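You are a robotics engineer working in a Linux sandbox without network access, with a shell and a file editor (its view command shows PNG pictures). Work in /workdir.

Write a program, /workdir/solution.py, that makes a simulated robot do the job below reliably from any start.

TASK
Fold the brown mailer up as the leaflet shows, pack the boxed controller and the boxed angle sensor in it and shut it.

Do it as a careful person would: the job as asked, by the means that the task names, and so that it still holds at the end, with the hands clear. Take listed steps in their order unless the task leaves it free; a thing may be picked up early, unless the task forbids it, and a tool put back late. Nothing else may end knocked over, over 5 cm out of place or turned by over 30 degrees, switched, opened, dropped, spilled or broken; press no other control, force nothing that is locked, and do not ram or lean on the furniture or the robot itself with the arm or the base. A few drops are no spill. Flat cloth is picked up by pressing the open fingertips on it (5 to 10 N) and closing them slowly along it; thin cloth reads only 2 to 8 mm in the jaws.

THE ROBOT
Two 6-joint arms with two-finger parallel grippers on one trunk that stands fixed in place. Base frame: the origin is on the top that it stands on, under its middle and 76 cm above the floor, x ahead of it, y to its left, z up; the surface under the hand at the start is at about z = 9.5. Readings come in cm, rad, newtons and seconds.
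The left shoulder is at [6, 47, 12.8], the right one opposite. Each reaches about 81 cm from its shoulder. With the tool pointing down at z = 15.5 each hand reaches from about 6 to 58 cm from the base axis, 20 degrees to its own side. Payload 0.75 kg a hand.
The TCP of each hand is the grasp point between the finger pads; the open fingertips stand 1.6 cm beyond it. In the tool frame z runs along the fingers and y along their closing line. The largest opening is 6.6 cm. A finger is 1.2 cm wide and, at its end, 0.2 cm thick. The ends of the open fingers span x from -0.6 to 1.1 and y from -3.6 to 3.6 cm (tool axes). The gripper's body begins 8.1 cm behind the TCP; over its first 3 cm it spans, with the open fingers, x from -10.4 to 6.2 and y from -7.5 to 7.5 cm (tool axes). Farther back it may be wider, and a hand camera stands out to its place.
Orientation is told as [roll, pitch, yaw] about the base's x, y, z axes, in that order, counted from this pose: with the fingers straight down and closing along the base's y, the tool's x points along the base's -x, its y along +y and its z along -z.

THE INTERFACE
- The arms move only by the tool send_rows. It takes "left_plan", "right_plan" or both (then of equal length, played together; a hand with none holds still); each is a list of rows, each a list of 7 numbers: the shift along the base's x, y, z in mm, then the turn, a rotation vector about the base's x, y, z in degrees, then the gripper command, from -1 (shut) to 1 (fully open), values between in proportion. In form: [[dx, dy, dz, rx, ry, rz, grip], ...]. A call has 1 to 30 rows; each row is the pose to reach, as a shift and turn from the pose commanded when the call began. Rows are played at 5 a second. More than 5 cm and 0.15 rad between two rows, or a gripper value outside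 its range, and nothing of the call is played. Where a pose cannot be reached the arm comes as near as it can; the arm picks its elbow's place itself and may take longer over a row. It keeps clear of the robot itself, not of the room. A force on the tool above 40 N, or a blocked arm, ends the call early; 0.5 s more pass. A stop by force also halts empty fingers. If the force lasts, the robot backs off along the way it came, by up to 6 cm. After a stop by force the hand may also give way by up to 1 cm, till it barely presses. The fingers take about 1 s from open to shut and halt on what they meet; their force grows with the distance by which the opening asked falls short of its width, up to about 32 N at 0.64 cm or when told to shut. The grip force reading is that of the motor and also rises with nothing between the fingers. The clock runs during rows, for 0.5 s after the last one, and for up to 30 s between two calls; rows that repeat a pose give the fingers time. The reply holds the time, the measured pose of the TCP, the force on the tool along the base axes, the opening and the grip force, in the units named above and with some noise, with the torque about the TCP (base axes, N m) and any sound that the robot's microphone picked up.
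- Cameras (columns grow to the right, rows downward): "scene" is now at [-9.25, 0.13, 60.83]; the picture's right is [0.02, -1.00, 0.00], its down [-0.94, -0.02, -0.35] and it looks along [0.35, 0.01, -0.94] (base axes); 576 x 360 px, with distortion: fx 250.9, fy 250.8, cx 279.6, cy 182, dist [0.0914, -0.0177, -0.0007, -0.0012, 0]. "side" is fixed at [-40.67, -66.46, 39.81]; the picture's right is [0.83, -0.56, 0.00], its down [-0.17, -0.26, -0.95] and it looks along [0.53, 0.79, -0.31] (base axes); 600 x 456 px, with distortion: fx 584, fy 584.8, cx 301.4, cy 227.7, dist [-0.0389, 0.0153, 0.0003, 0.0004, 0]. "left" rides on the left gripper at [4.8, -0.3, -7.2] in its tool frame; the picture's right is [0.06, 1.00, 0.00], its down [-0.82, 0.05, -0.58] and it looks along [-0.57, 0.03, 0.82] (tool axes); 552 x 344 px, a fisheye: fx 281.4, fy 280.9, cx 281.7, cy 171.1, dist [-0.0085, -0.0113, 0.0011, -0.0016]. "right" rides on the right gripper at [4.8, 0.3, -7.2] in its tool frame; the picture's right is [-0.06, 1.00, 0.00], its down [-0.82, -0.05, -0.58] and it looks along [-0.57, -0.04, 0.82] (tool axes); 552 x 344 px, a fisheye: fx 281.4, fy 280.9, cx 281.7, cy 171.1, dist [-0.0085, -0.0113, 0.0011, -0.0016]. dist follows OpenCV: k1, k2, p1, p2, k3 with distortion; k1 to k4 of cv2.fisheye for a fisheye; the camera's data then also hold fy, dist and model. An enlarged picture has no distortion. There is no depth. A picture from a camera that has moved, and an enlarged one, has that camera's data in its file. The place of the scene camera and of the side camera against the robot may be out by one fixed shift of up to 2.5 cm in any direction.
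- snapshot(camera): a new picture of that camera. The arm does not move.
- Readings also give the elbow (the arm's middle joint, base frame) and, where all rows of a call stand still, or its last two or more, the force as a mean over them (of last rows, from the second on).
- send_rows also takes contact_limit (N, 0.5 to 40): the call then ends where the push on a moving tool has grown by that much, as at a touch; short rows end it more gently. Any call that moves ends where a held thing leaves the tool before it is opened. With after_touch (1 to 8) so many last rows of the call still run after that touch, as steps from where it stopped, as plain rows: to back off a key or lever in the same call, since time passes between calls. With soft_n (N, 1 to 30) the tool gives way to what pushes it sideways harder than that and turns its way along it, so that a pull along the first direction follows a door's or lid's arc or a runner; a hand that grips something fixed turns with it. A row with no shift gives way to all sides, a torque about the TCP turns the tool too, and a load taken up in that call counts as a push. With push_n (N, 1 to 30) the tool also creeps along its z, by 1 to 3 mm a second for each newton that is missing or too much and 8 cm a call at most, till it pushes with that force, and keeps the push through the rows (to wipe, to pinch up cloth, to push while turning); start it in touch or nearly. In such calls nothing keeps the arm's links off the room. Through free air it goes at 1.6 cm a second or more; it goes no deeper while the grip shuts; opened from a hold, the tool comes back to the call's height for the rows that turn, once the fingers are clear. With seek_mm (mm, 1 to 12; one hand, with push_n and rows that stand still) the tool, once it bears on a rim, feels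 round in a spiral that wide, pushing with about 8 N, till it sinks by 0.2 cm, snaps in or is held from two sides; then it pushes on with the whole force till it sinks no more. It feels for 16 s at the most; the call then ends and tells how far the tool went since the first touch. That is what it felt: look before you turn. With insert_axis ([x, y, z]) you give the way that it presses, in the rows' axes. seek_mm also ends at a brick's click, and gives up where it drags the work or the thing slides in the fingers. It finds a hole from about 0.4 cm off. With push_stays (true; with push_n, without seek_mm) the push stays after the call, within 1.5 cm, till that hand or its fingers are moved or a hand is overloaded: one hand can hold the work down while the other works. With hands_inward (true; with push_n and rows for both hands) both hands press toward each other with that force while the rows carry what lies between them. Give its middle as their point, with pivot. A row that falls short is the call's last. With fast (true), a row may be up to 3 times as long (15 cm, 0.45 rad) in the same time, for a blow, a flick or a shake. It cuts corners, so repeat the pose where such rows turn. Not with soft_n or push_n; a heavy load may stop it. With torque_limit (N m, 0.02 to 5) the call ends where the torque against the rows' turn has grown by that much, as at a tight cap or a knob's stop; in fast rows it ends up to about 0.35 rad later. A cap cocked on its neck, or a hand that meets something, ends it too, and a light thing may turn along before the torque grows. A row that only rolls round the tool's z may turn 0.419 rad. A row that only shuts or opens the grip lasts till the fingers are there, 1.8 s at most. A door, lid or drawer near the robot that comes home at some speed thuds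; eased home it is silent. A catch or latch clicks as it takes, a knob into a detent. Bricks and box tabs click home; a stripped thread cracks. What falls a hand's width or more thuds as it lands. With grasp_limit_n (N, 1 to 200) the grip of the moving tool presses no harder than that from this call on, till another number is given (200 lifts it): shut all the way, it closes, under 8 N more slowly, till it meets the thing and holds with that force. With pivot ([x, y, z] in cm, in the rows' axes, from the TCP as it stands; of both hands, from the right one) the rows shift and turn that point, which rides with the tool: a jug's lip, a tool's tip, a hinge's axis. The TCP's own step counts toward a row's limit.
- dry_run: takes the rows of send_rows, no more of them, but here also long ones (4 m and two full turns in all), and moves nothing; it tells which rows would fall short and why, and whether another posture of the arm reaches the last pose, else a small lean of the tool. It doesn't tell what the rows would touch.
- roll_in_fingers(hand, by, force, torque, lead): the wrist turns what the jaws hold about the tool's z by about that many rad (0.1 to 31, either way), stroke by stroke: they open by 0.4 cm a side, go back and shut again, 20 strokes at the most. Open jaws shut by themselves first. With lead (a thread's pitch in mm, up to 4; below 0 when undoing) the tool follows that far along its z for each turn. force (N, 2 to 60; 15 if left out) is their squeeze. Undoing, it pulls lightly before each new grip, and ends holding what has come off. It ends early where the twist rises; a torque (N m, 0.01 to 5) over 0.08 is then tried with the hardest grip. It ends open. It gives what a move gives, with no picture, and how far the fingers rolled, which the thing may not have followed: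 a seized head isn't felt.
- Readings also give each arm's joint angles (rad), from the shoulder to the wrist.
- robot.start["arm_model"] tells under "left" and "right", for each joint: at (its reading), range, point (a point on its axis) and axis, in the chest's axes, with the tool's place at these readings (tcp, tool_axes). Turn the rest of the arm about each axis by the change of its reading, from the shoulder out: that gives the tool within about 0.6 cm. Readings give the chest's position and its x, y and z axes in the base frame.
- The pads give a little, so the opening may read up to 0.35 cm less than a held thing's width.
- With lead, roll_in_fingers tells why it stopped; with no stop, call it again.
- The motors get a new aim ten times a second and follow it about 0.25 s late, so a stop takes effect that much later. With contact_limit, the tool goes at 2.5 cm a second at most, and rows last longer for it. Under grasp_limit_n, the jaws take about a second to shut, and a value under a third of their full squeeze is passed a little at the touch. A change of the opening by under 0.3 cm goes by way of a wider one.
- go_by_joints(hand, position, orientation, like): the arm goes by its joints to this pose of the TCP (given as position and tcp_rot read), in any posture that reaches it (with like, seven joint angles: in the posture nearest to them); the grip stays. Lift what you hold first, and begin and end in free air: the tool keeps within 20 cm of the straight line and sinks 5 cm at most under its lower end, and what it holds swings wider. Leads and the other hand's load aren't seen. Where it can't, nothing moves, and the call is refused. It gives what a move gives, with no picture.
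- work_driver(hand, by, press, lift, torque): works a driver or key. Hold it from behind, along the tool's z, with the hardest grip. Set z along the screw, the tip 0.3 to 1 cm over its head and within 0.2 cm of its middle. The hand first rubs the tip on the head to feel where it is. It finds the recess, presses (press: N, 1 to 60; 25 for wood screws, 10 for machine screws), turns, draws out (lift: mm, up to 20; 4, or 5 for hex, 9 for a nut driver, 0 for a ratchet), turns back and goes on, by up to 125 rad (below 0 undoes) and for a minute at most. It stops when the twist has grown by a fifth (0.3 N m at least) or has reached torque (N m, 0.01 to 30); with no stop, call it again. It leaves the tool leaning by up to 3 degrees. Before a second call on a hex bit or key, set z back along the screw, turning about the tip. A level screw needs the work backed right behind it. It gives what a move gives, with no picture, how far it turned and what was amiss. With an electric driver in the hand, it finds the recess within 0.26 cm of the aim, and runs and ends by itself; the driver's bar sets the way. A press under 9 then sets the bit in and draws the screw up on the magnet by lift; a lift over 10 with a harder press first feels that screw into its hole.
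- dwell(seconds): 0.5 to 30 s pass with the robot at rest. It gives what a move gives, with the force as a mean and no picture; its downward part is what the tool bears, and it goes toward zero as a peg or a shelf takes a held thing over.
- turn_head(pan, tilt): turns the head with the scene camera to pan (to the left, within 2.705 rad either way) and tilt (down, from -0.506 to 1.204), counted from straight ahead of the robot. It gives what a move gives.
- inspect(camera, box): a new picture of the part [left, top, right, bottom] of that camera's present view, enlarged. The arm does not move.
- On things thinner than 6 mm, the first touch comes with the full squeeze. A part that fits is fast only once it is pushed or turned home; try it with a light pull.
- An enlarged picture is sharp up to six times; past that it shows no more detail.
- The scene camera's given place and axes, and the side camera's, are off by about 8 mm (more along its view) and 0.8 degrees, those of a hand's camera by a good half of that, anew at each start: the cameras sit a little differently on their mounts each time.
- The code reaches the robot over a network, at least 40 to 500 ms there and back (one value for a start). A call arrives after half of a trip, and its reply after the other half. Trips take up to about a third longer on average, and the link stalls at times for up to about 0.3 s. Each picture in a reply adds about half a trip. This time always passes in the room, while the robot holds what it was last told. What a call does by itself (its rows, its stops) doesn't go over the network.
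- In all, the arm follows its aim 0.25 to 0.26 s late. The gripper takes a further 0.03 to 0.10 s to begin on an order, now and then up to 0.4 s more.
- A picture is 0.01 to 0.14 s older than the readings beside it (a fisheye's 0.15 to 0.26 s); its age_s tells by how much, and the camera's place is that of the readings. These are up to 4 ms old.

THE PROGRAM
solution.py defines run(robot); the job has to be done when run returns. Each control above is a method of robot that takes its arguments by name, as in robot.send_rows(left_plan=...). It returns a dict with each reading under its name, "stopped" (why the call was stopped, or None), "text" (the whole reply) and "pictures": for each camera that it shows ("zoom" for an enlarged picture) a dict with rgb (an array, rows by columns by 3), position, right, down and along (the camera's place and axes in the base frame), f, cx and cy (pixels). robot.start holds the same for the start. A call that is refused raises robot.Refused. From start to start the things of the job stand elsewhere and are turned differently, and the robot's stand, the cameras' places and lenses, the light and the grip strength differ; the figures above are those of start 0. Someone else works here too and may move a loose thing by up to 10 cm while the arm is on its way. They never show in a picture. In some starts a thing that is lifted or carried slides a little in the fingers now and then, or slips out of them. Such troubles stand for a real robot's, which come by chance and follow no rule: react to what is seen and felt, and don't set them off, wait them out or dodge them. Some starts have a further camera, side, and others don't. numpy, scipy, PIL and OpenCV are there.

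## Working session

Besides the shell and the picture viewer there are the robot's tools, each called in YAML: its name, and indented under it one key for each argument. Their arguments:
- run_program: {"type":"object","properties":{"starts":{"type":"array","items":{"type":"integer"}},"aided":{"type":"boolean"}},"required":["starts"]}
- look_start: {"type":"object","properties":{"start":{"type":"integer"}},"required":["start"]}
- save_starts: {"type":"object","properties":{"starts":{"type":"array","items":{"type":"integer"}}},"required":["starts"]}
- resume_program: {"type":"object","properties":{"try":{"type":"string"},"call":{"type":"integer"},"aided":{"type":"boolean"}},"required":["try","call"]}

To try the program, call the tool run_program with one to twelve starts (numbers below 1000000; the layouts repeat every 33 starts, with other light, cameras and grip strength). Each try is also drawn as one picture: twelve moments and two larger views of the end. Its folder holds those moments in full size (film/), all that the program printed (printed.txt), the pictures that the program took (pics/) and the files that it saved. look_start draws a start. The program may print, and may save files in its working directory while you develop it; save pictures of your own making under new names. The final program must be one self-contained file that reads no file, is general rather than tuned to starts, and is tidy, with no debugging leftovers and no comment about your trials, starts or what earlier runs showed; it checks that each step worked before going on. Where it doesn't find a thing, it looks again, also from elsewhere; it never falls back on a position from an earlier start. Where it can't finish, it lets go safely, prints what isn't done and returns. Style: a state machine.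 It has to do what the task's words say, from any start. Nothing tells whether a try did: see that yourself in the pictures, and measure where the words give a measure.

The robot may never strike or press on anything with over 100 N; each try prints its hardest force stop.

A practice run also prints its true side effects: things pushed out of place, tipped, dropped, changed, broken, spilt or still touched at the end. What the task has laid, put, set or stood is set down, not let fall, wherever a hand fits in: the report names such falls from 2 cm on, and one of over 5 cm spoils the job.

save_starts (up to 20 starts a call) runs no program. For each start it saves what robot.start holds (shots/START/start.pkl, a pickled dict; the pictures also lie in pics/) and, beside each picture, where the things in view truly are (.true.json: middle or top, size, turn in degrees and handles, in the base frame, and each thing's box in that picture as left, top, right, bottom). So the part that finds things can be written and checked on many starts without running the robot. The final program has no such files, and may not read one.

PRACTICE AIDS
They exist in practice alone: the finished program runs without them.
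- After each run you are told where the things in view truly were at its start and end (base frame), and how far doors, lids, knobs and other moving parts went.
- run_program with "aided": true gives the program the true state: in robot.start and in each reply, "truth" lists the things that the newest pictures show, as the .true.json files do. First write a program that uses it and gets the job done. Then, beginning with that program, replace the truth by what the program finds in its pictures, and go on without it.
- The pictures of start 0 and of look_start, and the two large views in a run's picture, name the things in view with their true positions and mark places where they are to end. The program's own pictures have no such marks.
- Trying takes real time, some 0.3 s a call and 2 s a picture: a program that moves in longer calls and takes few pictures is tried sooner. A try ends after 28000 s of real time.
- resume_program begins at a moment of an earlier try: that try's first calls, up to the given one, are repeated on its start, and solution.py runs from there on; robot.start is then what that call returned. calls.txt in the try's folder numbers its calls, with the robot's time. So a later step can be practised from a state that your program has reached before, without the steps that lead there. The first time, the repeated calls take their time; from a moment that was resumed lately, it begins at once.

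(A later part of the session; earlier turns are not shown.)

run_program:
  starts: [9,10,17,18,20,21,22,23,24,25,27,28]
  aided: true

```text
start 9: the program ran to its end; ended at 771 s after 357 calls; force stops 0; side effects: none; picture: runs/073_start9/film.png
truly, at the start (base frame, cm): brown mailer middle [3.3, 15.7, 0.1], turned -115.0 degrees; boxed controller middle [17.9, -17.1, 1.4], turned -106.0 degrees; brown mailer inside top [3.7, 15.5, 0.3], turned -115.0 degrees; boxed angle sensor middle [9.5, -14.8, 1.4], turned -106.0 degrees; red battery lead middle [34.3, -5.0, 12.0]; red crocodile clip middle [40.9, -7.8, 20.3], turned -85.0 degrees; lead battery middle [44.3, -8.1, 14.9], turned -85.0 degrees; mailer leaflet middle [50.1, 33.6, 13.3], turned -88.0 degrees; brown mailer tuck flap middle [24.5, 5.8, 0.1], turned to -0.0 degrees (shut 90.0, open 0.0); red motor switch middle [28.8, -21.0, 11.8], turned to 12.0 degrees (shut -12.0, open 12.0); black switch box middle [28.8, -21.0, 10.5], turned -90.0 degrees; black battery lead middle [40.1, -22.7, 13.5]; brown mailer lid middle [17.7, 8.9, 0.1], turned to -0.0 degrees (shut 90.0, open 0.0); grey usb cable middle [49.0, -1.1, 4.1]; brown mailer right lid wing middle [13.7, 0.3, 0.1], turned to 0.0 degrees (shut 90.0, open 0.0); grey usb plug middle [47.6, -19.5, 11.7], turned 75.0 degrees
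truly, at the end (base frame, cm): brown mailer middle [13.2, 15.4, 0.1], turned 167.0 degrees; boxed controller middle [10.1, 15.5, 1.3], turned -100.0 degrees; brown mailer inside top [13.1, 15.0, 0.3], turned 167.0 degrees; boxed angle sensor middle [16.1, 14.2, 1.2], turned -103.0 degrees; red motor switch middle [28.8, -21.0, 11.8], turned to 12.0 degrees (shut -12.0, open 12.0); black switch box middle [28.8, -21.0, 10.5], turned -90.0 degrees; grey spares tray middle [13.9, -16.0, 0.5], turned -106.0 degrees; brown mailer front wall middle [14.4, 20.6, 3.2], turned to 82.2 degrees (shut 90.0, open 0.0); brown mailer tuck flap middle [14.2, 20.0, 3.1], turned to 88.0 degrees (shut 90.0, open 0.0); brown mailer lid middle [13.2, 15.4, 6.2], turned to 91.4 degrees (shut 90.0, open 0.0); red battery lead middle [34.3, -5.0, 12.0]; brown mailer left wall top middle [20.9, 13.7, 6.4], turned to 83.2 degrees (shut 90.0, open 0.0); brown mailer left front ear middle [21.6, 16.8, 3.4], turned to 89.4 degrees (shut 90.0, open 0.0); brown mailer right wall top middle [5.4, 17.2, 6.4], turned to 83.7 degrees (shut 90.0, open 0.0); red supply lead middle [30.0, -35.0, 10.1]; brown mailer right front ear middle [6.1, 20.3, 3.4], turned to 89.4 degrees (shut 90.0, open 0.0)
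truly, parts that move: brown mailer tuck flap turns from 90 (shut) to 0 (open) degrees: -0 at the start, -3.5 to 114.8 on the way, 88 at the end; red motor switch turns from -12 (shut) to 12 (open) degrees: 12 at the start, 12 to 12 on the way, 12 at the end; brown mailer lid turns from 90 (shut) to 0 (open) degrees: -0 at the start, -2.3 to 91.4 on the way, 91.4 at the end; brown mailer right lid wing turns from 90 (shut) to 0 (open) degrees: 0 at the start, 0 to 172 on the way, 92.2 at the end; brown mailer right back ear turns from 90 (shut) to 0 (open) degrees: 0 at the start, -56.3 to 170.3 on the way, 89.4 at the end; brown mailer back wall turns from 90 (shut) to 0 (open) degrees: -0 at the start, -0.1 to 159.3 on the way, 91.2 at the end; brown mailer left inner wall turns from 90 (shut) to 0 (open) degrees: -0 at the start, -0 to 106.3 on the way, 96.1 at the end; brown mailer left wall top turns from 90 (shut) to 0 (open) degrees: -0 at the start, -0.5 to 98.4 on the way, 83.2 at the end

start 10: the program ran to its end; ended at 800 s after 376 calls; force stops 0; side effects: none; picture: runs/073_start10/film.png
truly, at the start (base frame, cm): brown mailer middle [4.6, 16.1, 0.1], turned -112.0 degrees; boxed controller middle [12.2, -30.9, 1.4], turned -172.0 degrees; brown mailer inside top [5.0, 16.0, 0.3], turned -112.0 degrees; boxed angle sensor middle [11.0, -22.2, 1.4], turned -172.0 degrees; black battery lead middle [35.1, -22.7, 13.5]; loose-ended white wire middle [35.4, -27.4, 12.0]; thin red wire middle [37.2, -27.9, 11.8]; blue controller board middle [41.9, -24.5, 14.4], turned 57.0 degrees; yellow lamp wire middle [44.4, -21.8, 13.5]; short white wire middle [39.5, -29.8, 12.5]; long blue wire middle [38.6, -30.7, 12.2]; grey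 usb plug middle [42.6, -19.5, 11.7], turned 75.0 degrees; yellow pointer middle [33.7, -34.0, 14.1], turned to 97.0 degrees (shut 0.0, open 140.0); red crocodile clip middle [35.9, -7.8, 20.3], turned -85.0 degrees; thin black wire middle [40.8, -31.9, 12.8]; white wire loop at the dial middle [39.1, -31.2, 11.6]
truly, at the end (base frame, cm): brown mailer middle [13.7, 15.6, 0.1], turned 166.0 degrees; boxed controller middle [10.7, 15.7, 1.3], turned 79.0 degrees; brown mailer inside top [13.6, 15.2, 0.3], turned 166.0 degrees; boxed angle sensor middle [16.5, 14.3, 1.2], turned 75.0 degrees; red motor switch middle [23.8, -21.0, 11.8], turned to 12.0 degrees (shut -12.0, open 12.0); black switch box middle [23.8, -21.0, 10.5], turned -90.0 degrees; red battery lead middle [29.3, -5.0, 12.0]; red crocodile clip middle [35.9, -7.8, 20.3], turned -85.0 degrees; black battery lead middle [35.1, -22.7, 13.5]; brown mailer front wall middle [15.0, 20.6, 3.2], turned to 84.5 degrees (shut 90.0, open 0.0); brown mailer tuck flap middle [14.9, 20.1, 3.1], turned to 88.1 degrees (shut 90.0, open 0.0); brown mailer lid middle [13.7, 15.6, 6.2], turned to 91.4 degrees (shut 90.0, open 0.0); red supply lead middle [25.0, -35.0, 10.1]; brown mailer left wall top middle [21.4, 13.6, 6.4], turned to 83.9 degrees (shut 90.0, open 0.0); grey spares tray middle [11.6, -26.7, 0.5], turned -172.0 degrees; loose-ended white wire middle [35.4, -27.4, 12.0]
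truly, parts that move: yellow pointer turns from 0 (shut) to 140 (open) degrees: 97 at the start, 97 to 97 on the way, 97 at the end; red motor switch turns from -12 (shut) to 12 (open) degrees: 12 at the start, 12 to 12 on the way, 12 at the end; brown mailer left inner wall turns from 90 (shut) to 0 (open) degrees: -0 at the start, -0 to 110.3 on the way, 95.4 at the end; brown mailer left wall top turns from 90 (shut) to 0 (open) degrees: -0 at the start, -0.5 to 97.8 on the way, 83.9 at the end; brown mailer left back ear turns from 90 (shut) to 0 (open) degrees: 0 at the start, -48.7 to 154.9 on the way, 89.4 at the end; brown mailer left outer wall turns from 90 (shut) to 0 (open) degrees: -0 at the start, -0.2 to 91 on the way, 89.6 at the end; brown mailer back wall turns from 90 (shut) to 0 (open) degrees: -0 at the start, -0 to 157 on the way, 91.2 at the end; brown mailer left front ear turns from 90 (shut) to 0 (open) degrees: -0 at the start, -1.3 to 155 on the way, 89.4 at the end

start 17: the program ran to its end; ended at 785 s after 366 calls; force stops 0; side effects: none; picture: runs/073_start17/film.png
truly, at the start (base frame, cm): brown mailer middle [15.8, 29.0, 0.1], turned -46.0 degrees; boxed controller middle [14.2, -20.7, 1.4], turned -61.0 degrees; brown mailer inside top [16.1, 29.2, 0.3], turned -46.0 degrees; boxed angle sensor middle [6.5, -24.8, 1.4], turned -61.0 degrees; white motor wire middle [43.4, -46.7, 12.9]; yellow motor wire middle [43.8, -47.4, 12.4]; black sensor wire middle [46.6, -51.9, 15.7]; white sensor cable middle [36.1, -49.7, 11.2]; motor rig middle [45.3, -36.4, 20.3], turned -90.0 degrees; black crocodile clip middle [36.7, -39.5, 12.6], turned -90.0 degrees; wire-frame motor driver middle [42.6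, -41.3, 11.4], turned -90.0 degrees; black crocodile clip middle [39.6, -37.1, 13.3], turned -90.0 degrees; black test lead middle [31.9, -44.3, 11.1]; yellow pointer middle [38.7, -34.0, 14.1], turned to 97.0 degrees (shut 0.0, open 140.0); long rod middle [46.8, -52.4, 32.3], turned to 97.0 degrees (shut 0.0, open 97.0); tyre dial middle [39.0, -33.7, 11.9], turned -90.0 degrees
truly, at the end (base frame, cm): brown mailer middle [13.8, 15.5, 0.1], turned 167.0 degrees; boxed controller middle [11.0, 15.5, 1.3], turned -100.0 degrees; brown mailer inside top [13.7, 15.1, 0.3], turned 167.0 degrees; boxed angle sensor middle [16.7, 14.5, 1.2], turned -104.0 degrees; red motor switch middle [28.8, -21.0, 11.8], turned to 12.0 degrees (shut -12.0, open 12.0); black switch box middle [28.8, -21.0, 10.5], turned -90.0 degrees; grey spares tray middle [10.5, -22.7, 0.5], turned -61.0 degrees; brown mailer front wall middle [15.0, 20.6, 3.2], turned to 84.3 degrees (shut 90.0, open 0.0); brown mailer tuck flap middle [14.9, 20.1, 3.1], turned to 88.1 degrees (shut 90.0, open 0.0); brown mailer lid middle [13.8, 15.5, 6.2], turned to 91.4 degrees (shut 90.0, open 0.0); red battery lead middle [34.3, -5.0, 12.0]; brown mailer left wall top middle [21.6, 13.7, 6.4], turned to 91.4 degrees (shut 90.0, open 0.0); brown mailer left front ear middle [22.3, 16.7, 3.3], turned to 89.4 degrees (shut 90.0, open 0.0); brown mailer right wall top middle [6.1, 17.3, 6.4], turned to 93.9 degrees (shut 90.0, open 0.0); brown mailer right front ear middle [6.8, 20.3, 3.3], turned to 89.4 degrees (shut 90.0, open 0.0); red supply lead middle [30.0, -35.0, 10.1]
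truly, parts that move: yellow pointer turns from 0 (shut) to 140 (open) degrees: 97 at the start, 97 to 97 on the way, 97 at the end; long rod turns from 0 (shut) to 97 (open) degrees: 97 at the start, 97 to 97 on the way, 97 at the end; red motor switch turns from -12 (shut) to 12 (open) degrees: 12 at the start, 12 to 12 on the way, 12 at the end; brown mailer back wall turns from 90 (shut) to 0 (open) degrees: -0 at the start, -0.1 to 158.3 on the way, 91.2 at the end; brown mailer right back ear turns from 90 (shut) to 0 (open) degrees: 0 at the start, -52.3 to 159.1 on the way, 89.4 at the end; brown mailer right outer wall turns from 90 (shut) to 0 (open) degrees: -0 at the start, -7 to 90.4 on the way, 89.6 at the end; brown mailer front wall turns from 90 (shut) to 0 (open) degrees: 0 at the start, 0 to 103.3 on the way, 84.3 at the end; brown mailer left back ear turns from 90 (shut) to 0 (open) degrees: 0 at the start, -52.3 to 157.8 on the way, 89.4 at the end

start 18: the program ran to its end; ended at 789 s after 365 calls; force stops 0; side effects: none; picture: runs/073_start18/film.png
truly, at the start (base frame, cm): brown mailer middle [10.4, 21.0, 0.1], turned -68.0 degrees; boxed controller middle [8.6, -22.5, 1.4], turned -96.0 degrees; brown mailer inside top [10.8, 21.2, 0.3], turned -68.0 degrees; boxed angle sensor middle [-0.1, -21.6, 1.4], turned -96.0 degrees; red battery lead middle [34.3, -5.0, 12.0]; red crocodile clip middle [40.9, -7.8, 20.3], turned -85.0 degrees; lead battery middle [44.3, -8.1, 14.9], turned -85.0 degrees; brown mailer right inner wall middle [17.2, 4.3, 0.1], turned to -0.0 degrees (shut 90.0, open 0.0); red motor switch middle [28.8, -21.0, 11.8], turned to 12.0 degrees (shut -12.0, open 12.0); brown mailer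 right wall top middle [15.9, 7.3, 0.1], turned to -0.0 degrees (shut 90.0, open 0.0); black switch box middle [28.8, -21.0, 10.5], turned -90.0 degrees; brown mailer right back ear middle [21.4, 14.7, 0.1], turned to 0.0 degrees (shut 90.0, open 0.0); brown mailer right lid wing middle [28.7, 18.1, 0.1], turned to 0.0 degrees (shut 90.0, open 0.0); grey usb cable middle [49.0, -1.1, 4.1]; brown mailer right outer wall middle [14.6, 10.5, 0.1], turned to -0.0 degrees (shut 90.0, open 0.0); black battery lead middle [40.1, -22.7, 13.5]
truly, at the end (base frame, cm): brown mailer middle [14.2, 15.5, 0.1], turned 167.0 degrees; boxed controller middle [11.0, 15.5, 1.3], turned -101.0 degrees; brown mailer inside top [14.1, 15.1, 0.3], turned 167.0 degrees; boxed angle sensor middle [17.0, 14.4, 1.2], turned 77.0 degrees; red motor switch middle [28.8, -21.0, 11.8], turned to 12.0 degrees (shut -12.0, open 12.0); black switch box middle [28.8, -21.0, 10.5], turned -90.0 degrees; brown mailer front wall middle [15.4, 20.5, 3.2], turned to 84.5 degrees (shut 90.0, open 0.0); brown mailer tuck flap middle [15.2, 20.0, 3.1], turned to 88.1 degrees (shut 90.0, open 0.0); brown mailer lid middle [14.2, 15.5, 6.2], turned to 91.4 degrees (shut 90.0, open 0.0); brown mailer left wall top middle [21.9, 13.6, 6.4], turned to 87.7 degrees (shut 90.0, open 0.0); red battery lead middle [34.3, -5.0, 12.0]; grey spares tray middle [4.4, -22.1, 0.5], turned -96.0 degrees; brown mailer left front ear middle [22.6, 16.6, 3.3], turned to 89.4 degrees (shut 90.0, open 0.0); brown mailer right wall top middle [6.4, 17.3, 6.4], turned to 94.1 degrees (shut 90.0, open 0.0); brown mailer left lid wing middle [21.2, 13.7, 3.9], turned to 90.8 degrees (shut 90.0, open 0.0); brown mailer right front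 ear middle [7.1, 20.2, 3.3], turned to 89.4 degrees (shut 90.0, open 0.0)
truly, parts that move: brown mailer right inner wall turns from 90 (shut) to 0 (open) degrees: -0 at the start, -1.2 to 109.8 on the way, 85.3 at the end; red motor switch turns from -12 (shut) to 12 (open) degrees: 12 at the start, 12 to 12 on the way, 12 at the end; brown mailer right wall top turns from 90 (shut) to 0 (open) degrees: -0 at the start, -1.6 to 97 on the way, 94.1 at the end; brown mailer right back ear turns from 90 (shut) to 0 (open) degrees: 0 at the start, -47.2 to 161.2 on the way, 89.4 at the end; brown mailer right lid wing turns from 90 (shut) to 0 (open) degrees: 0 at the start, 0 to 172 on the way, 92.3 at the end; brown mailer right outer wall turns from 90 (shut) to 0 (open) degrees: -0 at the start, -6 to 90.4 on the way, 89.6 at the end; brown mailer right front ear turns from 90 (shut) to 0 (open) degrees: -0 at the start, -0 to 162.7 on the way, 89.4 at the end; brown mailer back wall turns from 90 (shut) to 0 (open) degrees: -0 at the start, -0 to 156.7 on the way, 91.2 at the end

start 20: the program ran to its end; ended at 758 s after 358 calls; force stops 0; side effects: none; picture: runs/073_start20/film.png
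truly, at the start (base frame, cm): brown mailer middle [6.0, 22.7, 0.1], turned -51.0 degrees; boxed controller middle [16.5, -8.5, 1.4], turned 11.0 degrees; brown mailer inside top [6.4, 23.0, 0.3], turned -51.0 degrees; boxed angle sensor middle [18.2, -17.0, 1.4], turned 11.0 degrees; black sensor wire middle [46.6, -41.9, 15.7]; white sensor cable middle [36.1, -39.7, 11.2]; yellow motor wire middle [43.8, -37.4, 12.4]; white motor wire middle [43.4, -36.7, 12.9]; long rod middle [46.8, -42.4, 32.3], turned to 97.0 degrees (shut 0.0, open 97.0); motor rig middle [45.3, -26.4, 20.3], turned -90.0 degrees; black test lead middle [31.9, -34.3, 11.1]; wire-frame motor driver middle [42.6, -31.3, 11.4], turned -90.0 degrees; black crocodile clip middle [36.7, -29.5, 12.6], turned -90.0 degrees; black crocodile clip middle [39.6, -27.1, 13.3], turned -90.0 degrees; yellow pointer middle [38.7, -24.0, 14.1], turned to 97.0 degrees (shut 0.0, open 140.0); grey mouse cable middle [50.4, -54.7, 0.5]
truly, at the end (base frame, cm): brown mailer middle [13.6, 15.6, 0.1], turned 168.0 degrees; boxed controller middle [9.8, 15.8, 1.3], turned -98.0 degrees; brown mailer inside top [13.5, 15.2, 0.3], turned 168.0 degrees; boxed angle sensor middle [16.2, 14.5, 1.2], turned -101.0 degrees; red motor switch middle [28.8, -11.0, 11.8], turned to 12.0 degrees (shut -12.0, open 12.0); black switch box middle [28.8, -11.0, 10.5], turned -90.0 degrees; red supply lead middle [30.0, -25.0, 10.1]; grey spares tray middle [17.3, -12.6, 0.5], turned 11.0 degrees; brown mailer front wall middle [14.7, 20.7, 3.2], turned to 84.4 degrees (shut 90.0, open 0.0); brown mailer tuck flap middle [14.6, 20.2, 3.3], turned to 88.8 degrees (shut 90.0, open 0.0); brown mailer lid middle [13.6, 15.6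, 6.2], turned to 90.6 degrees (shut 90.0, open 0.0); brown mailer left wall top middle [21.4, 14.0, 6.4], turned to 90.8 degrees (shut 90.0, open 0.0); brown mailer left front ear middle [22.0, 16.9, 3.3], turned to 89.4 degrees (shut 90.0, open 0.0); brown mailer right wall top middle [5.8, 17.2, 6.4], turned to 94.2 degrees (shut 90.0, open 0.0); yellow pointer middle [38.7, -24.0, 14.1], turned to 97.0 degrees (shut 0.0, open 140.0); brown mailer right front ear middle [6.5, 20.2, 3.3], turned to 89.4 degrees (shut 90.0, open 0.0)
truly, parts that move: long rod turns from 0 (shut) to 97 (open) degrees: 97 at the start, 97 to 97 on the way, 97 at the end; yellow pointer turns from 0 (shut) to 140 (open) degrees: 97 at the start, 97 to 97 on the way, 97 at the end; red motor switch turns from -12 (shut) to 12 (open) degrees: 12 at the start, 12 to 12 on the way, 12 at the end; brown mailer lid turns from 90 (shut) to 0 (open) degrees: -0 at the start, -1.5 to 90.6 on the way, 90.6 at the end; brown mailer back wall turns from 90 (shut) to 0 (open) degrees: -0 at the start, -0 to 156.8 on the way, 91.2 at the end; brown mailer right lid wing turns from 90 (shut) to 0 (open) degrees: 0 at the start, 0 to 172 on the way, 93 at the end; brown mailer tuck flap turns from 90 (shut) to 0 (open) degrees: -0 at the start, -2.8 to 106.2 on the way, 88.8 at the end; brown mailer right back ear turns from 90 (shut) to 0 (open) degrees: 0 at the start, -46.3 to 160.6 on the way, 89.4 at the end

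start 21: the program ran to its end; ended at 790 s after 390 calls; force stops 0; side effects: none; picture: runs/073_start21/film.png
truly, at the start (base frame, cm): brown mailer middle [12.3, 13.7, 0.1], turned -84.0 degrees; boxed controller middle [15.9, -24.1, 1.4], turned -155.0 degrees; brown mailer inside top [12.7, 13.8, 0.3], turned -84.0 degrees; boxed angle sensor middle [12.2, -16.2, 1.4], turned -155.0 degrees; red crocodile clip middle [40.9, -7.8, 20.3], turned -85.0 degrees; red motor switch middle [28.8, -21.0, 11.8], turned to 12.0 degrees (shut -12.0, open 12.0); black switch box middle [28.8, -21.0, 10.5], turned -90.0 degrees; black battery lead middle [40.1, -22.7, 13.5]; red battery lead middle [34.3, -5.0, 12.0]; lead battery middle [44.3, -8.1, 14.9], turned -85.0 degrees; loose-ended white wire middle [40.4, -27.4, 12.0]; thin red wire middle [42.2, -27.9, 11.8]; brown mailer tuck flap middle [35.5, 16.4, 0.1], turned to -0.0 degrees (shut 90.0, open 0.0); grey usb plug middle [47.6, -19.5, 11.7], turned 75.0 degrees; mailer leaflet middle [48.9, 30.8, 13.3], turned -89.0 degrees; blue controller board middle [46.9, -24.5, 14.4], turned 57.0 degrees
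truly, at the end (base frame, cm): brown mailer middle [14.0, 16.1, 0.1], turned 167.0 degrees; boxed controller middle [10.7, 16.1, 1.3], turned 78.0 degrees; brown mailer inside top [14.0, 15.7, 0.3], turned 167.0 degrees; boxed angle sensor middle [17.0, 14.6, 1.2], turned 77.0 degrees; red motor switch middle [28.8, -21.0, 11.8], turned to 12.0 degrees (shut -12.0, open 12.0); black switch box middle [28.8, -21.0, 10.5], turned -90.0 degrees; grey spares tray middle [14.1, -20.3, 0.5], turned -155.0 degrees; brown mailer front wall middle [15.2, 21.1, 3.2], turned to 84.9 degrees (shut 90.0, open 0.0); brown mailer lid middle [14.0, 16.1, 6.2], turned to 91.4 degrees (shut 90.0, open 0.0); brown mailer tuck flap middle [15.1, 20.6, 3.1], turned to 88.1 degrees (shut 90.0, open 0.0); brown mailer left wall top middle [21.8, 14.3, 6.4], turned to 84.6 degrees (shut 90.0, open 0.0); red battery lead middle [34.3, -5.0, 12.0]; brown mailer left front ear middle [22.5, 17.2, 3.3], turned to 89.4 degrees (shut 90.0, open 0.0); brown mailer right wall top middle [6.3, 17.9, 6.4], turned to 87.9 degrees (shut 90.0, open 0.0); brown mailer left lid wing middle [20.9, 14.4, 3.9], turned to 93.1 degrees (shut 90.0, open 0.0); brown mailer right front ear middle [7.0, 20.8, 3.3], turned to 89.4 degrees (shut 90.0, open 0.0)
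truly, parts that move: red motor switch turns from -12 (shut) to 12 (open) degrees: 12 at the start, 12 to 12 on the way, 12 at the end; brown mailer tuck flap turns from 90 (shut) to 0 (open) degrees: -0 at the start, -2.5 to 119.5 on the way, 88.1 at the end; brown mailer lid turns from 90 (shut) to 0 (open) degrees: -0 at the start, -1.5 to 91.4 on the way, 91.4 at the end; brown mailer left lid wing turns from 90 (shut) to 0 (open) degrees: 0 at the start, 0 to 172 on the way, 93.1 at the end; brown mailer right lid wing turns from 90 (shut) to 0 (open) degrees: 0 at the start, 0 to 172 on the way, 91.7 at the end; brown mailer back wall turns from 90 (shut) to 0 (open) degrees: -0 at the start, -0 to 157.1 on the way, 91.2 at the end; brown mailer left back ear turns from 90 (shut) to 0 (open) degrees: 0 at the start, -46.9 to 158.3 on the way, 89.4 at the end; brown mailer right inner wall turns from 90 (shut) to 0 (open) degrees: -0 at the start, -1.6 to 101.3 on the way, 91.4 at the end
pick: the move was stopped: stopped in row 6 (right hand): the held thing left the tool; the commanded pose is now the measured one

start 22: the program ran to its end; ended at 754 s after 370 calls; force stops 0; side effects: none; picture: runs/073_start22/film.png
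truly, at the start (base frame, cm): brown mailer middle [10.0, 15.5, 0.1], turned -84.0 degrees; boxed controller middle [12.8, -26.4, 1.4], turned -146.0 degrees; brown mailer inside top [10.4, 15.5, 0.3], turned -84.0 degrees; boxed angle sensor middle [7.9, -19.2, 1.4], turned -146.0 degrees; red crocodile clip middle [40.9, -7.8, 20.3], turned -85.0 degrees; red battery lead middle [34.3, -5.0, 12.0]; red motor switch middle [28.8, -21.0, 11.8], turned to 12.0 degrees (shut -12.0, open 12.0); black switch box middle [28.8, -21.0, 10.5], turned -90.0 degrees; lead battery middle [44.3, -8.1, 14.9], turned -85.0 degrees; mailer leaflet middle [48.0, 31.5, 13.3], turned -85.0 degrees; brown mailer tuck flap middle [33.2, 17.9, 0.1], turned to -0.0 degrees (shut 90.0, open 0.0); black battery lead middle [40.1, -22.7, 13.5]; brown mailer lid middle [25.8, 17.1, 0.1], turned to -0.0 degrees (shut 90.0, open 0.0); brown mailer right lid wing middle [26.7, 7.7, 0.1], turned to 0.0 degrees (shut 90.0, open 0.0); grey usb cable middle [49.0, -1.1, 4.1]; loose-ended white wire middle [40.4, -27.4, 12.0]
truly, at the end (base frame, cm): brown mailer middle [14.1, 14.7, 0.1], turned 167.0 degrees; boxed controller middle [10.9, 14.9, 1.3], turned 79.0 degrees; brown mailer inside top [14.0, 14.3, 0.3], turned 167.0 degrees; boxed angle sensor middle [17.1, 13.7, 1.2], turned 77.0 degrees; red motor switch middle [28.8, -21.0, 11.8], turned to 12.0 degrees (shut -12.0, open 12.0); black switch box middle [28.8, -21.0, 10.5], turned -90.0 degrees; grey spares tray middle [10.4, -22.9, 0.5], turned -146.0 degrees; brown mailer front wall middle [15.3, 19.8, 3.2], turned to 83.1 degrees (shut 90.0, open 0.0); brown mailer tuck flap middle [15.1, 19.3, 3.1], turned to 88.0 degrees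 (shut 90.0, open 0.0); brown mailer lid middle [14.1, 14.7, 6.2], turned to 91.4 degrees (shut 90.0, open 0.0); brown mailer left wall top middle [21.9, 13.0, 6.4], turned to 90.6 degrees (shut 90.0, open 0.0); red battery lead middle [34.3, -5.0, 12.0]; brown mailer left front ear middle [22.5, 16.0, 3.3], turned to 89.4 degrees (shut 90.0, open 0.0); brown mailer right wall top middle [6.4, 16.5, 6.4], turned to 89.6 degrees (shut 90.0, open 0.0); red supply lead middle [30.0, -35.0, 10.1]; brown mailer right front ear middle [7.1, 19.5, 3.3], turned to 89.4 degrees (shut 90.0, open 0.0)
truly, parts that move: red motor switch turns from -12 (shut) to 12 (open) degrees: 12 at the start, 12 to 12 on the way, 12 at the end; brown mailer tuck flap turns from 90 (shut) to 0 (open) degrees: -0 at the start, -3.5 to 110.9 on the way, 88 at the end; brown mailer lid turns from 90 (shut) to 0 (open) degrees: -0 at the start, -2.4 to 91.4 on the way, 91.4 at the end; brown mailer right lid wing turns from 90 (shut) to 0 (open) degrees: 0 at the start, 0 to 172 on the way, 91.4 at the end; brown mailer left lid wing turns from 90 (shut) to 0 (open) degrees: 0 at the start, 0 to 172 on the way, 93.5 at the end; brown mailer back wall turns from 90 (shut) to 0 (open) degrees: -0 at the start, -0 to 158 on the way, 91.2 at the end; brown mailer right back ear turns from 90 (shut) to 0 (open) degrees: 0 at the start, -51 to 160.4 on the way, 89.4 at the end; brown mailer left back ear turns from 90 (shut) to 0 (open) degrees: 0 at the start, -51 to 156.4 on the way, 89.4 at the end

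start 23: the program ran to its end; ended at 892 s after 439 calls; force stops 0; side effects: none; picture: runs/073_start23/film.png
truly, at the start (base frame, cm): brown mailer middle [12.8, 19.5, 0.1], turned -120.0 degrees; boxed controller middle [3.7, -20.8, 1.4], turned 122.0 degrees; brown mailer inside top [13.1, 19.3, 0.3], turned -120.0 degrees; boxed angle sensor middle [11.1, -16.3, 1.4], turned 122.0 degrees; red battery lead middle [34.3, -5.0, 12.0]; red crocodile clip middle [40.9, -7.8, 20.3], turned -85.0 degrees; lead battery middle [44.3, -8.1, 14.9], turned -85.0 degrees; brown mailer tuck flap middle [33.0, 7.8, 0.1], turned to -0.0 degrees (shut 90.0, open 0.0); brown mailer right lid wing middle [21.7, 3.3, 0.1], turned to 0.0 degrees (shut 90.0, open 0.0); brown mailer lid middle [26.5, 11.6, 0.1], turned to -0.0 degrees (shut 90.0, open 0.0); red motor switch middle [28.8, -21.0, 11.8], turned to 12.0 degrees (shut -12.0, open 12.0); black switch box middle [28.8, -21.0, 10.5], turned -90.0 degrees; brown mailer right back ear middle [14.5, 6.9, 0.1], turned to 0.0 degrees (shut 90.0, open 0.0); grey usb cable middle [49.0, -1.1, 4.1]; brown mailer back wall middle [19.7, 15.5, 0.1], turned to -0.0 degrees (shut 90.0, open 0.0); black battery lead middle [40.1, -22.7, 13.5]
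truly, at the end (base frame, cm): brown mailer middle [13.5, 16.0, 0.1], turned 168.0 degrees; boxed controller middle [10.3, 15.9, 1.3], turned -102.0 degrees; brown mailer inside top [13.4, 15.6, 0.3], turned 168.0 degrees; boxed angle sensor middle [16.5, 14.8, 1.2], turned 77.0 degrees; red motor switch middle [28.8, -21.0, 11.8], turned to 12.0 degrees (shut -12.0, open 12.0); black switch box middle [28.8, -21.0, 10.5], turned -90.0 degrees; grey spares tray middle [7.3, -18.6, 0.5], turned 122.0 degrees; brown mailer tuck flap middle [14.5, 20.6, 3.7], turned to 90.8 degrees (shut 90.0, open 0.0); brown mailer front wall middle [14.6, 21.1, 3.2], turned to 84.3 degrees (shut 90.0, open 0.0); brown mailer lid middle [13.5, 16.0, 6.4], turned to 88.3 degrees (shut 90.0, open 0.0); brown mailer left wall top middle [21.3, 14.3, 6.4], turned to 89.1 degrees (shut 90.0, open 0.0); red battery lead middle [34.3, -5.0, 12.0]; brown mailer left front ear middle [21.9, 17.3, 3.3], turned to 89.4 degrees (shut 90.0, open 0.0); brown mailer right wall top middle [5.7, 17.7, 6.4], turned to 93.9 degrees (shut 90.0, open 0.0); brown mailer left lid wing middle [20.4, 14.5, 4.1], turned to 93.3 degrees (shut 90.0, open 0.0); brown mailer right front ear middle [6.4, 20.7, 3.3], turned to 89.4 degrees (shut 90.0, open 0.0)
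truly, parts that move: brown mailer tuck flap turns from 90 (shut) to 0 (open) degrees: -0 at the start, -2.2 to 125.2 on the way, 90.8 at the end; brown mailer right lid wing turns from 90 (shut) to 0 (open) degrees: 0 at the start, 0 to 172 on the way, 93.6 at the end; brown mailer lid turns from 90 (shut) to 0 (open) degrees: -0 at the start, -1.8 to 91.4 on the way, 88.3 at the end; red motor switch turns from -12 (shut) to 12 (open) degrees: 12 at the start, 12 to 12 on the way, 12 at the end; brown mailer right back ear turns from 90 (shut) to 0 (open) degrees: 0 at the start, -55.3 to 168 on the way, 89.4 at the end; brown mailer back wall turns from 90 (shut) to 0 (open) degrees: -0 at the start, -0 to 159 on the way, 91.2 at the end; brown mailer right outer wall turns from 90 (shut) to 0 (open) degrees: -0 at the start, -6.7 to 90.4 on the way, 89.6 at the end; brown mailer right wall top turns from 90 (shut) to 0 (open) degrees: -0 at the start, -1.7 to 98 on the way, 93.9 at the end
pick: the move was stopped: stopped in row 6 (right hand): the held thing left the tool; the commanded pose is now the measured one
press_lid: the lid does not stay shut
press_lid: the lid does not stay shut

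start 24: the program ran to its end; ended at 760 s after 378 calls; force stops 1, the hardest at 40 N; side effects: none; picture: runs/073_start24/film.png
truly, at the start (base frame, cm): brown mailer middle [7.1, 28.1, 0.1], turned -103.0 degrees; boxed controller middle [14.3, -19.5, 1.4], turned 169.0 degrees; brown mailer inside top [7.5, 28.0, 0.3], turned -103.0 degrees; boxed angle sensor middle [15.9, -10.9, 1.4], turned 169.0 degrees; red battery lead middle [34.3, 5.0, 12.0]; red crocodile clip middle [40.9, 2.2, 20.3], turned -85.0 degrees; red motor switch middle [28.8, -11.0, 11.8], turned to 12.0 degrees (shut -12.0, open 12.0); black switch box middle [28.8, -11.0, 10.5], turned -90.0 degrees; lead battery middle [44.3, 1.9, 14.9], turned -85.0 degrees; black battery lead middle [40.1, -12.7, 13.5]; mailer leaflet middle [48.4, 43.1, 13.3], turned -92.0 degrees; grey usb plug middle [47.6, -9.5, 11.7], turned 75.0 degrees; loose-ended white wire middle [40.4, -17.4, 12.0]; thin red wire middle [42.2, -17.9, 11.8]; yellow lamp wire middle [49.4, -11.8, 13.5]; blue controller board middle [46.9, -14.5, 14.4], turned 57.0 degrees
truly, at the end (base frame, cm): brown mailer middle [13.1, 15.3, 0.1], turned 167.0 degrees; boxed controller middle [9.5, 15.6, 1.3], turned 82.0 degrees; brown mailer inside top [13.0, 15.0, 0.3], turned 167.0 degrees; boxed angle sensor middle [15.9, 14.1, 1.2], turned 78.0 degrees; red motor switch middle [28.8, -11.0, 11.8], turned to 12.0 degrees (shut -12.0, open 12.0); black switch box middle [28.8, -11.0, 10.5], turned -90.0 degrees; red supply lead middle [30.0, -25.0, 10.1]; grey spares tray middle [15.1, -15.3, 0.5], turned 169.0 degrees; brown mailer front wall middle [14.3, 20.4, 3.2], turned to 84.4 degrees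 (shut 90.0, open 0.0); brown mailer tuck flap middle [14.2, 19.9, 3.2], turned to 88.5 degrees (shut 90.0, open 0.0); brown mailer lid middle [13.1, 15.3, 6.2], turned to 91.0 degrees (shut 90.0, open 0.0); brown mailer left wall top middle [20.8, 13.5, 6.4], turned to 80.0 degrees (shut 90.0, open 0.0); brown mailer left front ear middle [21.5, 16.5, 3.3], turned to 89.4 degrees (shut 90.0, open 0.0); brown mailer right wall top middle [5.4, 17.2, 6.4], turned to 94.2 degrees (shut 90.0, open 0.0); yellow pointer middle [38.7, -24.0, 14.1], turned to 97.0 degrees (shut 0.0, open 140.0); brown mailer right front ear middle [6.1, 20.1, 3.3], turned to 89.4 degrees (shut 90.0, open 0.0)
truly, parts that move: red motor switch turns from -12 (shut) to 12 (open) degrees: 12 at the start, 12 to 12 on the way, 12 at the end; brown mailer right lid wing turns from 90 (shut) to 0 (open) degrees: 0 at the start, 0 to 172 on the way, 93.4 at the end; brown mailer right back ear turns from 90 (shut) to 0 (open) degrees: 0 at the start, -56.8 to 158.1 on the way, 89.4 at the end; brown mailer back wall turns from 90 (shut) to 0 (open) degrees: -0 at the start, -0 to 159.5 on the way, 91.2 at the end; brown mailer left back ear turns from 90 (shut) to 0 (open) degrees: 0 at the start, -56.8 to 159.6 on the way, 89.4 at the end; brown mailer lid turns from 90 (shut) to 0 (open) degrees: -0 at the start, -2.1 to 91 on the way, 91 at the end; brown mailer left lid wing turns from 90 (shut) to 0 (open) degrees: 0 at the start, 0 to 172 on the way, 92.7 at the end; yellow pointer turns from 0 (shut) to 140 (open) degrees: 97 at the start, 97 to 97 on the way, 97 at the end
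bring_to_edge: the move was stopped: stopped in row 4 (left hand): the force on the tool passed its limit at 40 N (the readings are from after the stop); the commanded pose is now the measured one

start 25: the program ran to its end; ended at 767 s after 391 calls; force stops 0; side effects: none; picture: runs/073_start25/film.png
truly, at the start (base frame, cm): brown mailer middle [9.7, 19.6, 0.1], turned -77.0 degrees; boxed controller middle [13.7, -15.7, 1.4], turned -95.0 degrees; brown mailer inside top [10.1, 19.7, 0.3], turned -77.0 degrees; boxed angle sensor middle [5.0, -14.9, 1.4], turned -95.0 degrees; white motor wire middle [43.4, -46.7, 12.9]; yellow motor wire middle [43.8, -47.4, 12.4]; black sensor wire middle [46.6, -51.9, 15.7]; white sensor cable middle [36.1, -49.7, 11.2]; motor rig middle [45.3, -36.4, 20.3], turned -90.0 degrees; black crocodile clip middle [36.7, -39.5, 12.6], turned -90.0 degrees; wire-frame motor driver middle [42.6, -41.3, 11.4], turned -90.0 degrees; black crocodile clip middle [39.6, -37.1, 13.3], turned -90.0 degrees; black test lead middle [31.9, -44.3, 11.1]; yellow pointer middle [38.7, -34.0, 14.1], turned to 97.0 degrees (shut 0.0, open 140.0); long rod middle [46.8, -52.4, 32.3], turned to 97.0 degrees (shut 0.0, open 97.0); tyre dial middle [39.0, -33.7, 11.9], turned -90.0 degrees
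truly, at the end (base frame, cm): brown mailer middle [13.1, 15.3, 0.1], turned 167.0 degrees; boxed controller middle [10.0, 15.3, 1.3], turned -101.0 degrees; brown mailer inside top [13.0, 14.9, 0.3], turned 167.0 degrees; boxed angle sensor middle [16.1, 14.1, 1.2], turned -104.0 degrees; red motor switch middle [28.8, -21.0, 11.8], turned to 12.0 degrees (shut -12.0, open 12.0); black switch box middle [28.8, -21.0, 10.5], turned -90.0 degrees; grey spares tray middle [9.5, -15.1, 0.5], turned -95.0 degrees; brown mailer tuck flap middle [14.2, 19.9, 3.7], turned to 91.1 degrees (shut 90.0, open 0.0); brown mailer front wall middle [14.3, 20.3, 3.2], turned to 86.0 degrees (shut 90.0, open 0.0); brown mailer lid middle [13.1, 15.3, 6.4], turned to 88.1 degrees (shut 90.0, open 0.0); brown mailer left wall top middle [20.9, 13.5, 6.4], turned to 82.8 degrees (shut 90.0, open 0.0); red battery lead middle [34.3, -5.0, 12.0]; brown mailer left front ear middle [21.5, 16.4, 3.2], turned to 89.4 degrees (shut 90.0, open 0.0); brown mailer right wall top middle [5.4, 17.1, 6.4], turned to 93.4 degrees (shut 90.0, open 0.0); brown mailer left lid wing middle [20.0, 13.7, 4.1], turned to 93.3 degrees (shut 90.0, open 0.0); red supply lead middle [30.0, -35.0, 10.1]
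truly, parts that move: yellow pointer turns from 0 (shut) to 140 (open) degrees: 97 at the start, 97 to 97 on the way, 97 at the end; long rod turns from 0 (shut) to 97 (open) degrees: 97 at the start, 97 to 97 on the way, 97 at the end; red motor switch turns from -12 (shut) to 12 (open) degrees: 12 at the start, 12 to 12 on the way, 12 at the end; brown mailer left lid wing turns from 90 (shut) to 0 (open) degrees: 0 at the start, 0 to 172 on the way, 93.3 at the end; brown mailer left back ear turns from 90 (shut) to 0 (open) degrees: 0 at the start, -56 to 154.2 on the way, 89.4 at the end; brown mailer lid turns from 90 (shut) to 0 (open) degrees: -0 at the start, -2.7 to 91 on the way, 88.1 at the end; brown mailer back wall turns from 90 (shut) to 0 (open) degrees: -0 at the start, -0.1 to 159.4 on the way, 91.2 at the end; brown mailer left outer wall turns from 90 (shut) to 0 (open) degrees: -0 at the start, -0.1 to 91.6 on the way, 89.6 at the end
pick: the fingers came down on the boxed controller

start 27: the program ran to its end; ended at 749 s after 376 calls; force stops 0; side effects: none; picture: runs/073_start27/film.png
truly, at the start (base frame, cm): brown mailer middle [1.9, 20.2, 0.1], turned -61.0 degrees; boxed controller middle [5.5, -17.4, 1.4], turned -10.0 degrees; brown mailer inside top [2.2, 20.3, 0.3], turned -61.0 degrees; boxed angle sensor middle [3.9, -25.9, 1.4], turned -10.0 degrees; white sensor cable middle [31.1, -49.7, 11.2]; black test lead middle [26.9, -44.3, 11.1]; black crocodile clip middle [31.7, -39.5, 12.6], turned -90.0 degrees; white motor wire middle [38.4, -46.7, 12.9]; yellow motor wire middle [38.8, -47.4, 12.4]; black crocodile clip middle [34.6, -37.1, 13.3], turned -90.0 degrees; wire-frame motor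 driver middle [37.6, -41.3, 11.4], turned -90.0 degrees; black sensor wire middle [41.6, -51.9, 15.7]; yellow pointer middle [33.7, -34.0, 14.1], turned to 97.0 degrees (shut 0.0, open 140.0); motor rig middle [40.3, -36.4, 20.3], turned -90.0 degrees; tyre dial middle [34.0, -33.7, 11.9], turned -90.0 degrees; red supply lead middle [25.0, -35.0, 10.1]
truly, at the end (base frame, cm): brown mailer middle [14.1, 15.5, 0.1], turned 165.0 degrees; boxed controller middle [10.6, 15.8, 1.3], turned -100.0 degrees; brown mailer inside top [14.0, 15.1, 0.3], turned 165.0 degrees; boxed angle sensor middle [16.7, 14.1, 1.2], turned -103.0 degrees; red motor switch middle [23.8, -21.0, 11.8], turned to 12.0 degrees (shut -12.0, open 12.0); black switch box middle [23.8, -21.0, 10.5], turned -90.0 degrees; red battery lead middle [29.3, -5.0, 12.0]; red crocodile clip middle [35.9, -7.8, 20.3], turned -85.0 degrees; black battery lead middle [35.1, -22.7, 13.5]; red supply lead middle [25.0, -35.0, 10.1]; brown mailer front wall middle [15.4, 20.4, 3.2], turned to 85.6 degrees (shut 90.0, open 0.0); brown mailer tuck flap middle [15.2, 20.0, 3.3], turned to 89.0 degrees (shut 90.0, open 0.0); brown mailer lid middle [14.1, 15.5, 6.2], turned to 90.4 degrees (shut 90.0, open 0.0); grey spares tray middle [4.7, -21.5, 0.5], turned -10.0 degrees; loose-ended white wire middle [35.4, -27.4, 12.0]; brown mailer left wall top middle [21.8, 13.5, 6.4], turned to 85.7 degrees (shut 90.0, open 0.0)
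truly, parts that move: yellow pointer turns from 0 (shut) to 140 (open) degrees: 97 at the start, 97 to 97 on the way, 97 at the end; red motor switch turns from -12 (shut) to 12 (open) degrees: 12 at the start, 12 to 12 on the way, 12 at the end; brown mailer tuck flap turns from 90 (shut) to 0 (open) degrees: -0 at the start, -1.9 to 118.1 on the way, 89 at the end; brown mailer lid turns from 90 (shut) to 0 (open) degrees: -0 at the start, -1.5 to 91.4 on the way, 90.4 at the end; brown mailer left lid wing turns from 90 (shut) to 0 (open) degrees: 0 at the start, 0 to 172 on the way, 91.5 at the end; brown mailer back wall turns from 90 (shut) to 0 (open) degrees: -0 at the start, -0 to 157.4 on the way, 91.2 at the end; brown mailer left back ear turns from 90 (shut) to 0 (open) degrees: 0 at the start, -49.1 to 156.6 on the way, 89.4 at the end; brown mailer left outer wall turns from 90 (shut) to 0 (open) degrees: -0 at the start, -0.1 to 91.3 on the way, 89.6 at the end
pick: the fingers came down on the boxed controller

start 28: the program ran to its end; ended at 809 s after 400 calls; force stops 0; side effects: none; picture: runs/073_start28/film.png
truly, at the start (base frame, cm): brown mailer middle [2.4, 16.2, 0.1], turned -97.0 degrees; boxed controller middle [14.8, -25.4, 1.4], turned -134.0 degrees; brown mailer inside top [2.8, 16.1, 0.3], turned -97.0 degrees; boxed angle sensor middle [8.5, -19.3, 1.4], turned -134.0 degrees; red crocodile clip middle [40.9, -7.8, 20.3], turned -85.0 degrees; red battery lead middle [34.3, -5.0, 12.0]; lead battery middle [44.3, -8.1, 14.9], turned -85.0 degrees; red motor switch middle [28.8, -21.0, 11.8], turned to 12.0 degrees (shut -12.0, open 12.0); black battery lead middle [40.1, -22.7, 13.5]; black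 switch box middle [28.8, -21.0, 10.5], turned -90.0 degrees; grey usb plug middle [47.6, -19.5, 11.7], turned 75.0 degrees; yellow lamp wire middle [49.4, -21.8, 13.5]; loose-ended white wire middle [40.4, -27.4, 12.0]; blue controller board middle [46.9, -24.5, 14.4], turned 57.0 degrees; thin red wire middle [42.2, -27.9, 11.8]; grey usb cable middle [49.0, -1.1, 4.1]
truly, at the end (base frame, cm): brown mailer middle [13.8, 15.5, 0.1], turned 168.0 degrees; boxed controller middle [10.7, 15.5, 1.3], turned 81.0 degrees; brown mailer inside top [13.7, 15.1, 0.3], turned 168.0 degrees; boxed angle sensor middle [16.8, 14.3, 1.2], turned 79.0 degrees; red motor switch middle [28.8, -21.0, 11.8], turned to 12.0 degrees (shut -12.0, open 12.0); black switch box middle [28.8, -21.0, 10.5], turned -90.0 degrees; grey spares tray middle [11.7, -22.6, 0.5], turned -134.0 degrees; brown mailer front wall middle [14.9, 20.5, 3.2], turned to 84.4 degrees (shut 90.0, open 0.0); brown mailer lid middle [13.8, 15.5, 6.2], turned to 91.0 degrees (shut 90.0, open 0.0); brown mailer tuck flap middle [14.8, 20.1, 3.2], turned to 88.5 degrees (shut 90.0, open 0.0); brown mailer left wall top middle [21.6, 13.8, 6.4], turned to 88.0 degrees (shut 90.0, open 0.0); red battery lead middle [34.3, -5.0, 12.0]; brown mailer right wall top middle [6.0, 17.2, 6.4], turned to 83.7 degrees (shut 90.0, open 0.0); brown mailer left front ear middle [22.2, 16.8, 3.3], turned to 89.4 degrees (shut 90.0, open 0.0); red supply lead middle [30.0, -35.0, 10.1]; brown mailer right front ear middle [6.7, 20.1, 3.3], turned to 89.4 degrees (shut 90.0, open 0.0)
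truly, parts that move: red motor switch turns from -12 (shut) to 12 (open) degrees: 12 at the start, 12 to 12 on the way, 12 at the end; brown mailer tuck flap turns from 90 (shut) to 0 (open) degrees: -0 at the start, -3 to 115.6 on the way, 88.5 at the end; brown mailer left lid wing turns from 90 (shut) to 0 (open) degrees: 0 at the start, 0 to 172 on the way, 93.6 at the end; brown mailer left back ear turns from 90 (shut) to 0 (open) degrees: 0 at the start, -42.6 to 156.8 on the way, 89.4 at the end; brown mailer left wall top turns from 90 (shut) to 0 (open) degrees: -0 at the start, -0.5 to 95.3 on the way, 88 at the end; brown mailer left inner wall turns from 90 (shut) to 0 (open) degrees: -0 at the start, -0 to 101.5 on the way, 91.3 at the end; brown mailer lid turns from 90 (shut) to 0 (open) degrees: -0 at the start, -2.6 to 91 on the way, 91 at the end; brown mailer left outer wall turns from 90 (shut) to 0 (open) degrees: -0 at the start, -0.1 to 91.1 on the way, 89.6 at the end
place: the move was stopped: stopped in row 1 (right hand): the held thing left the tool; the commanded pose is now the measured one
pick: the right hand has not got the boxed angle sensor
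```

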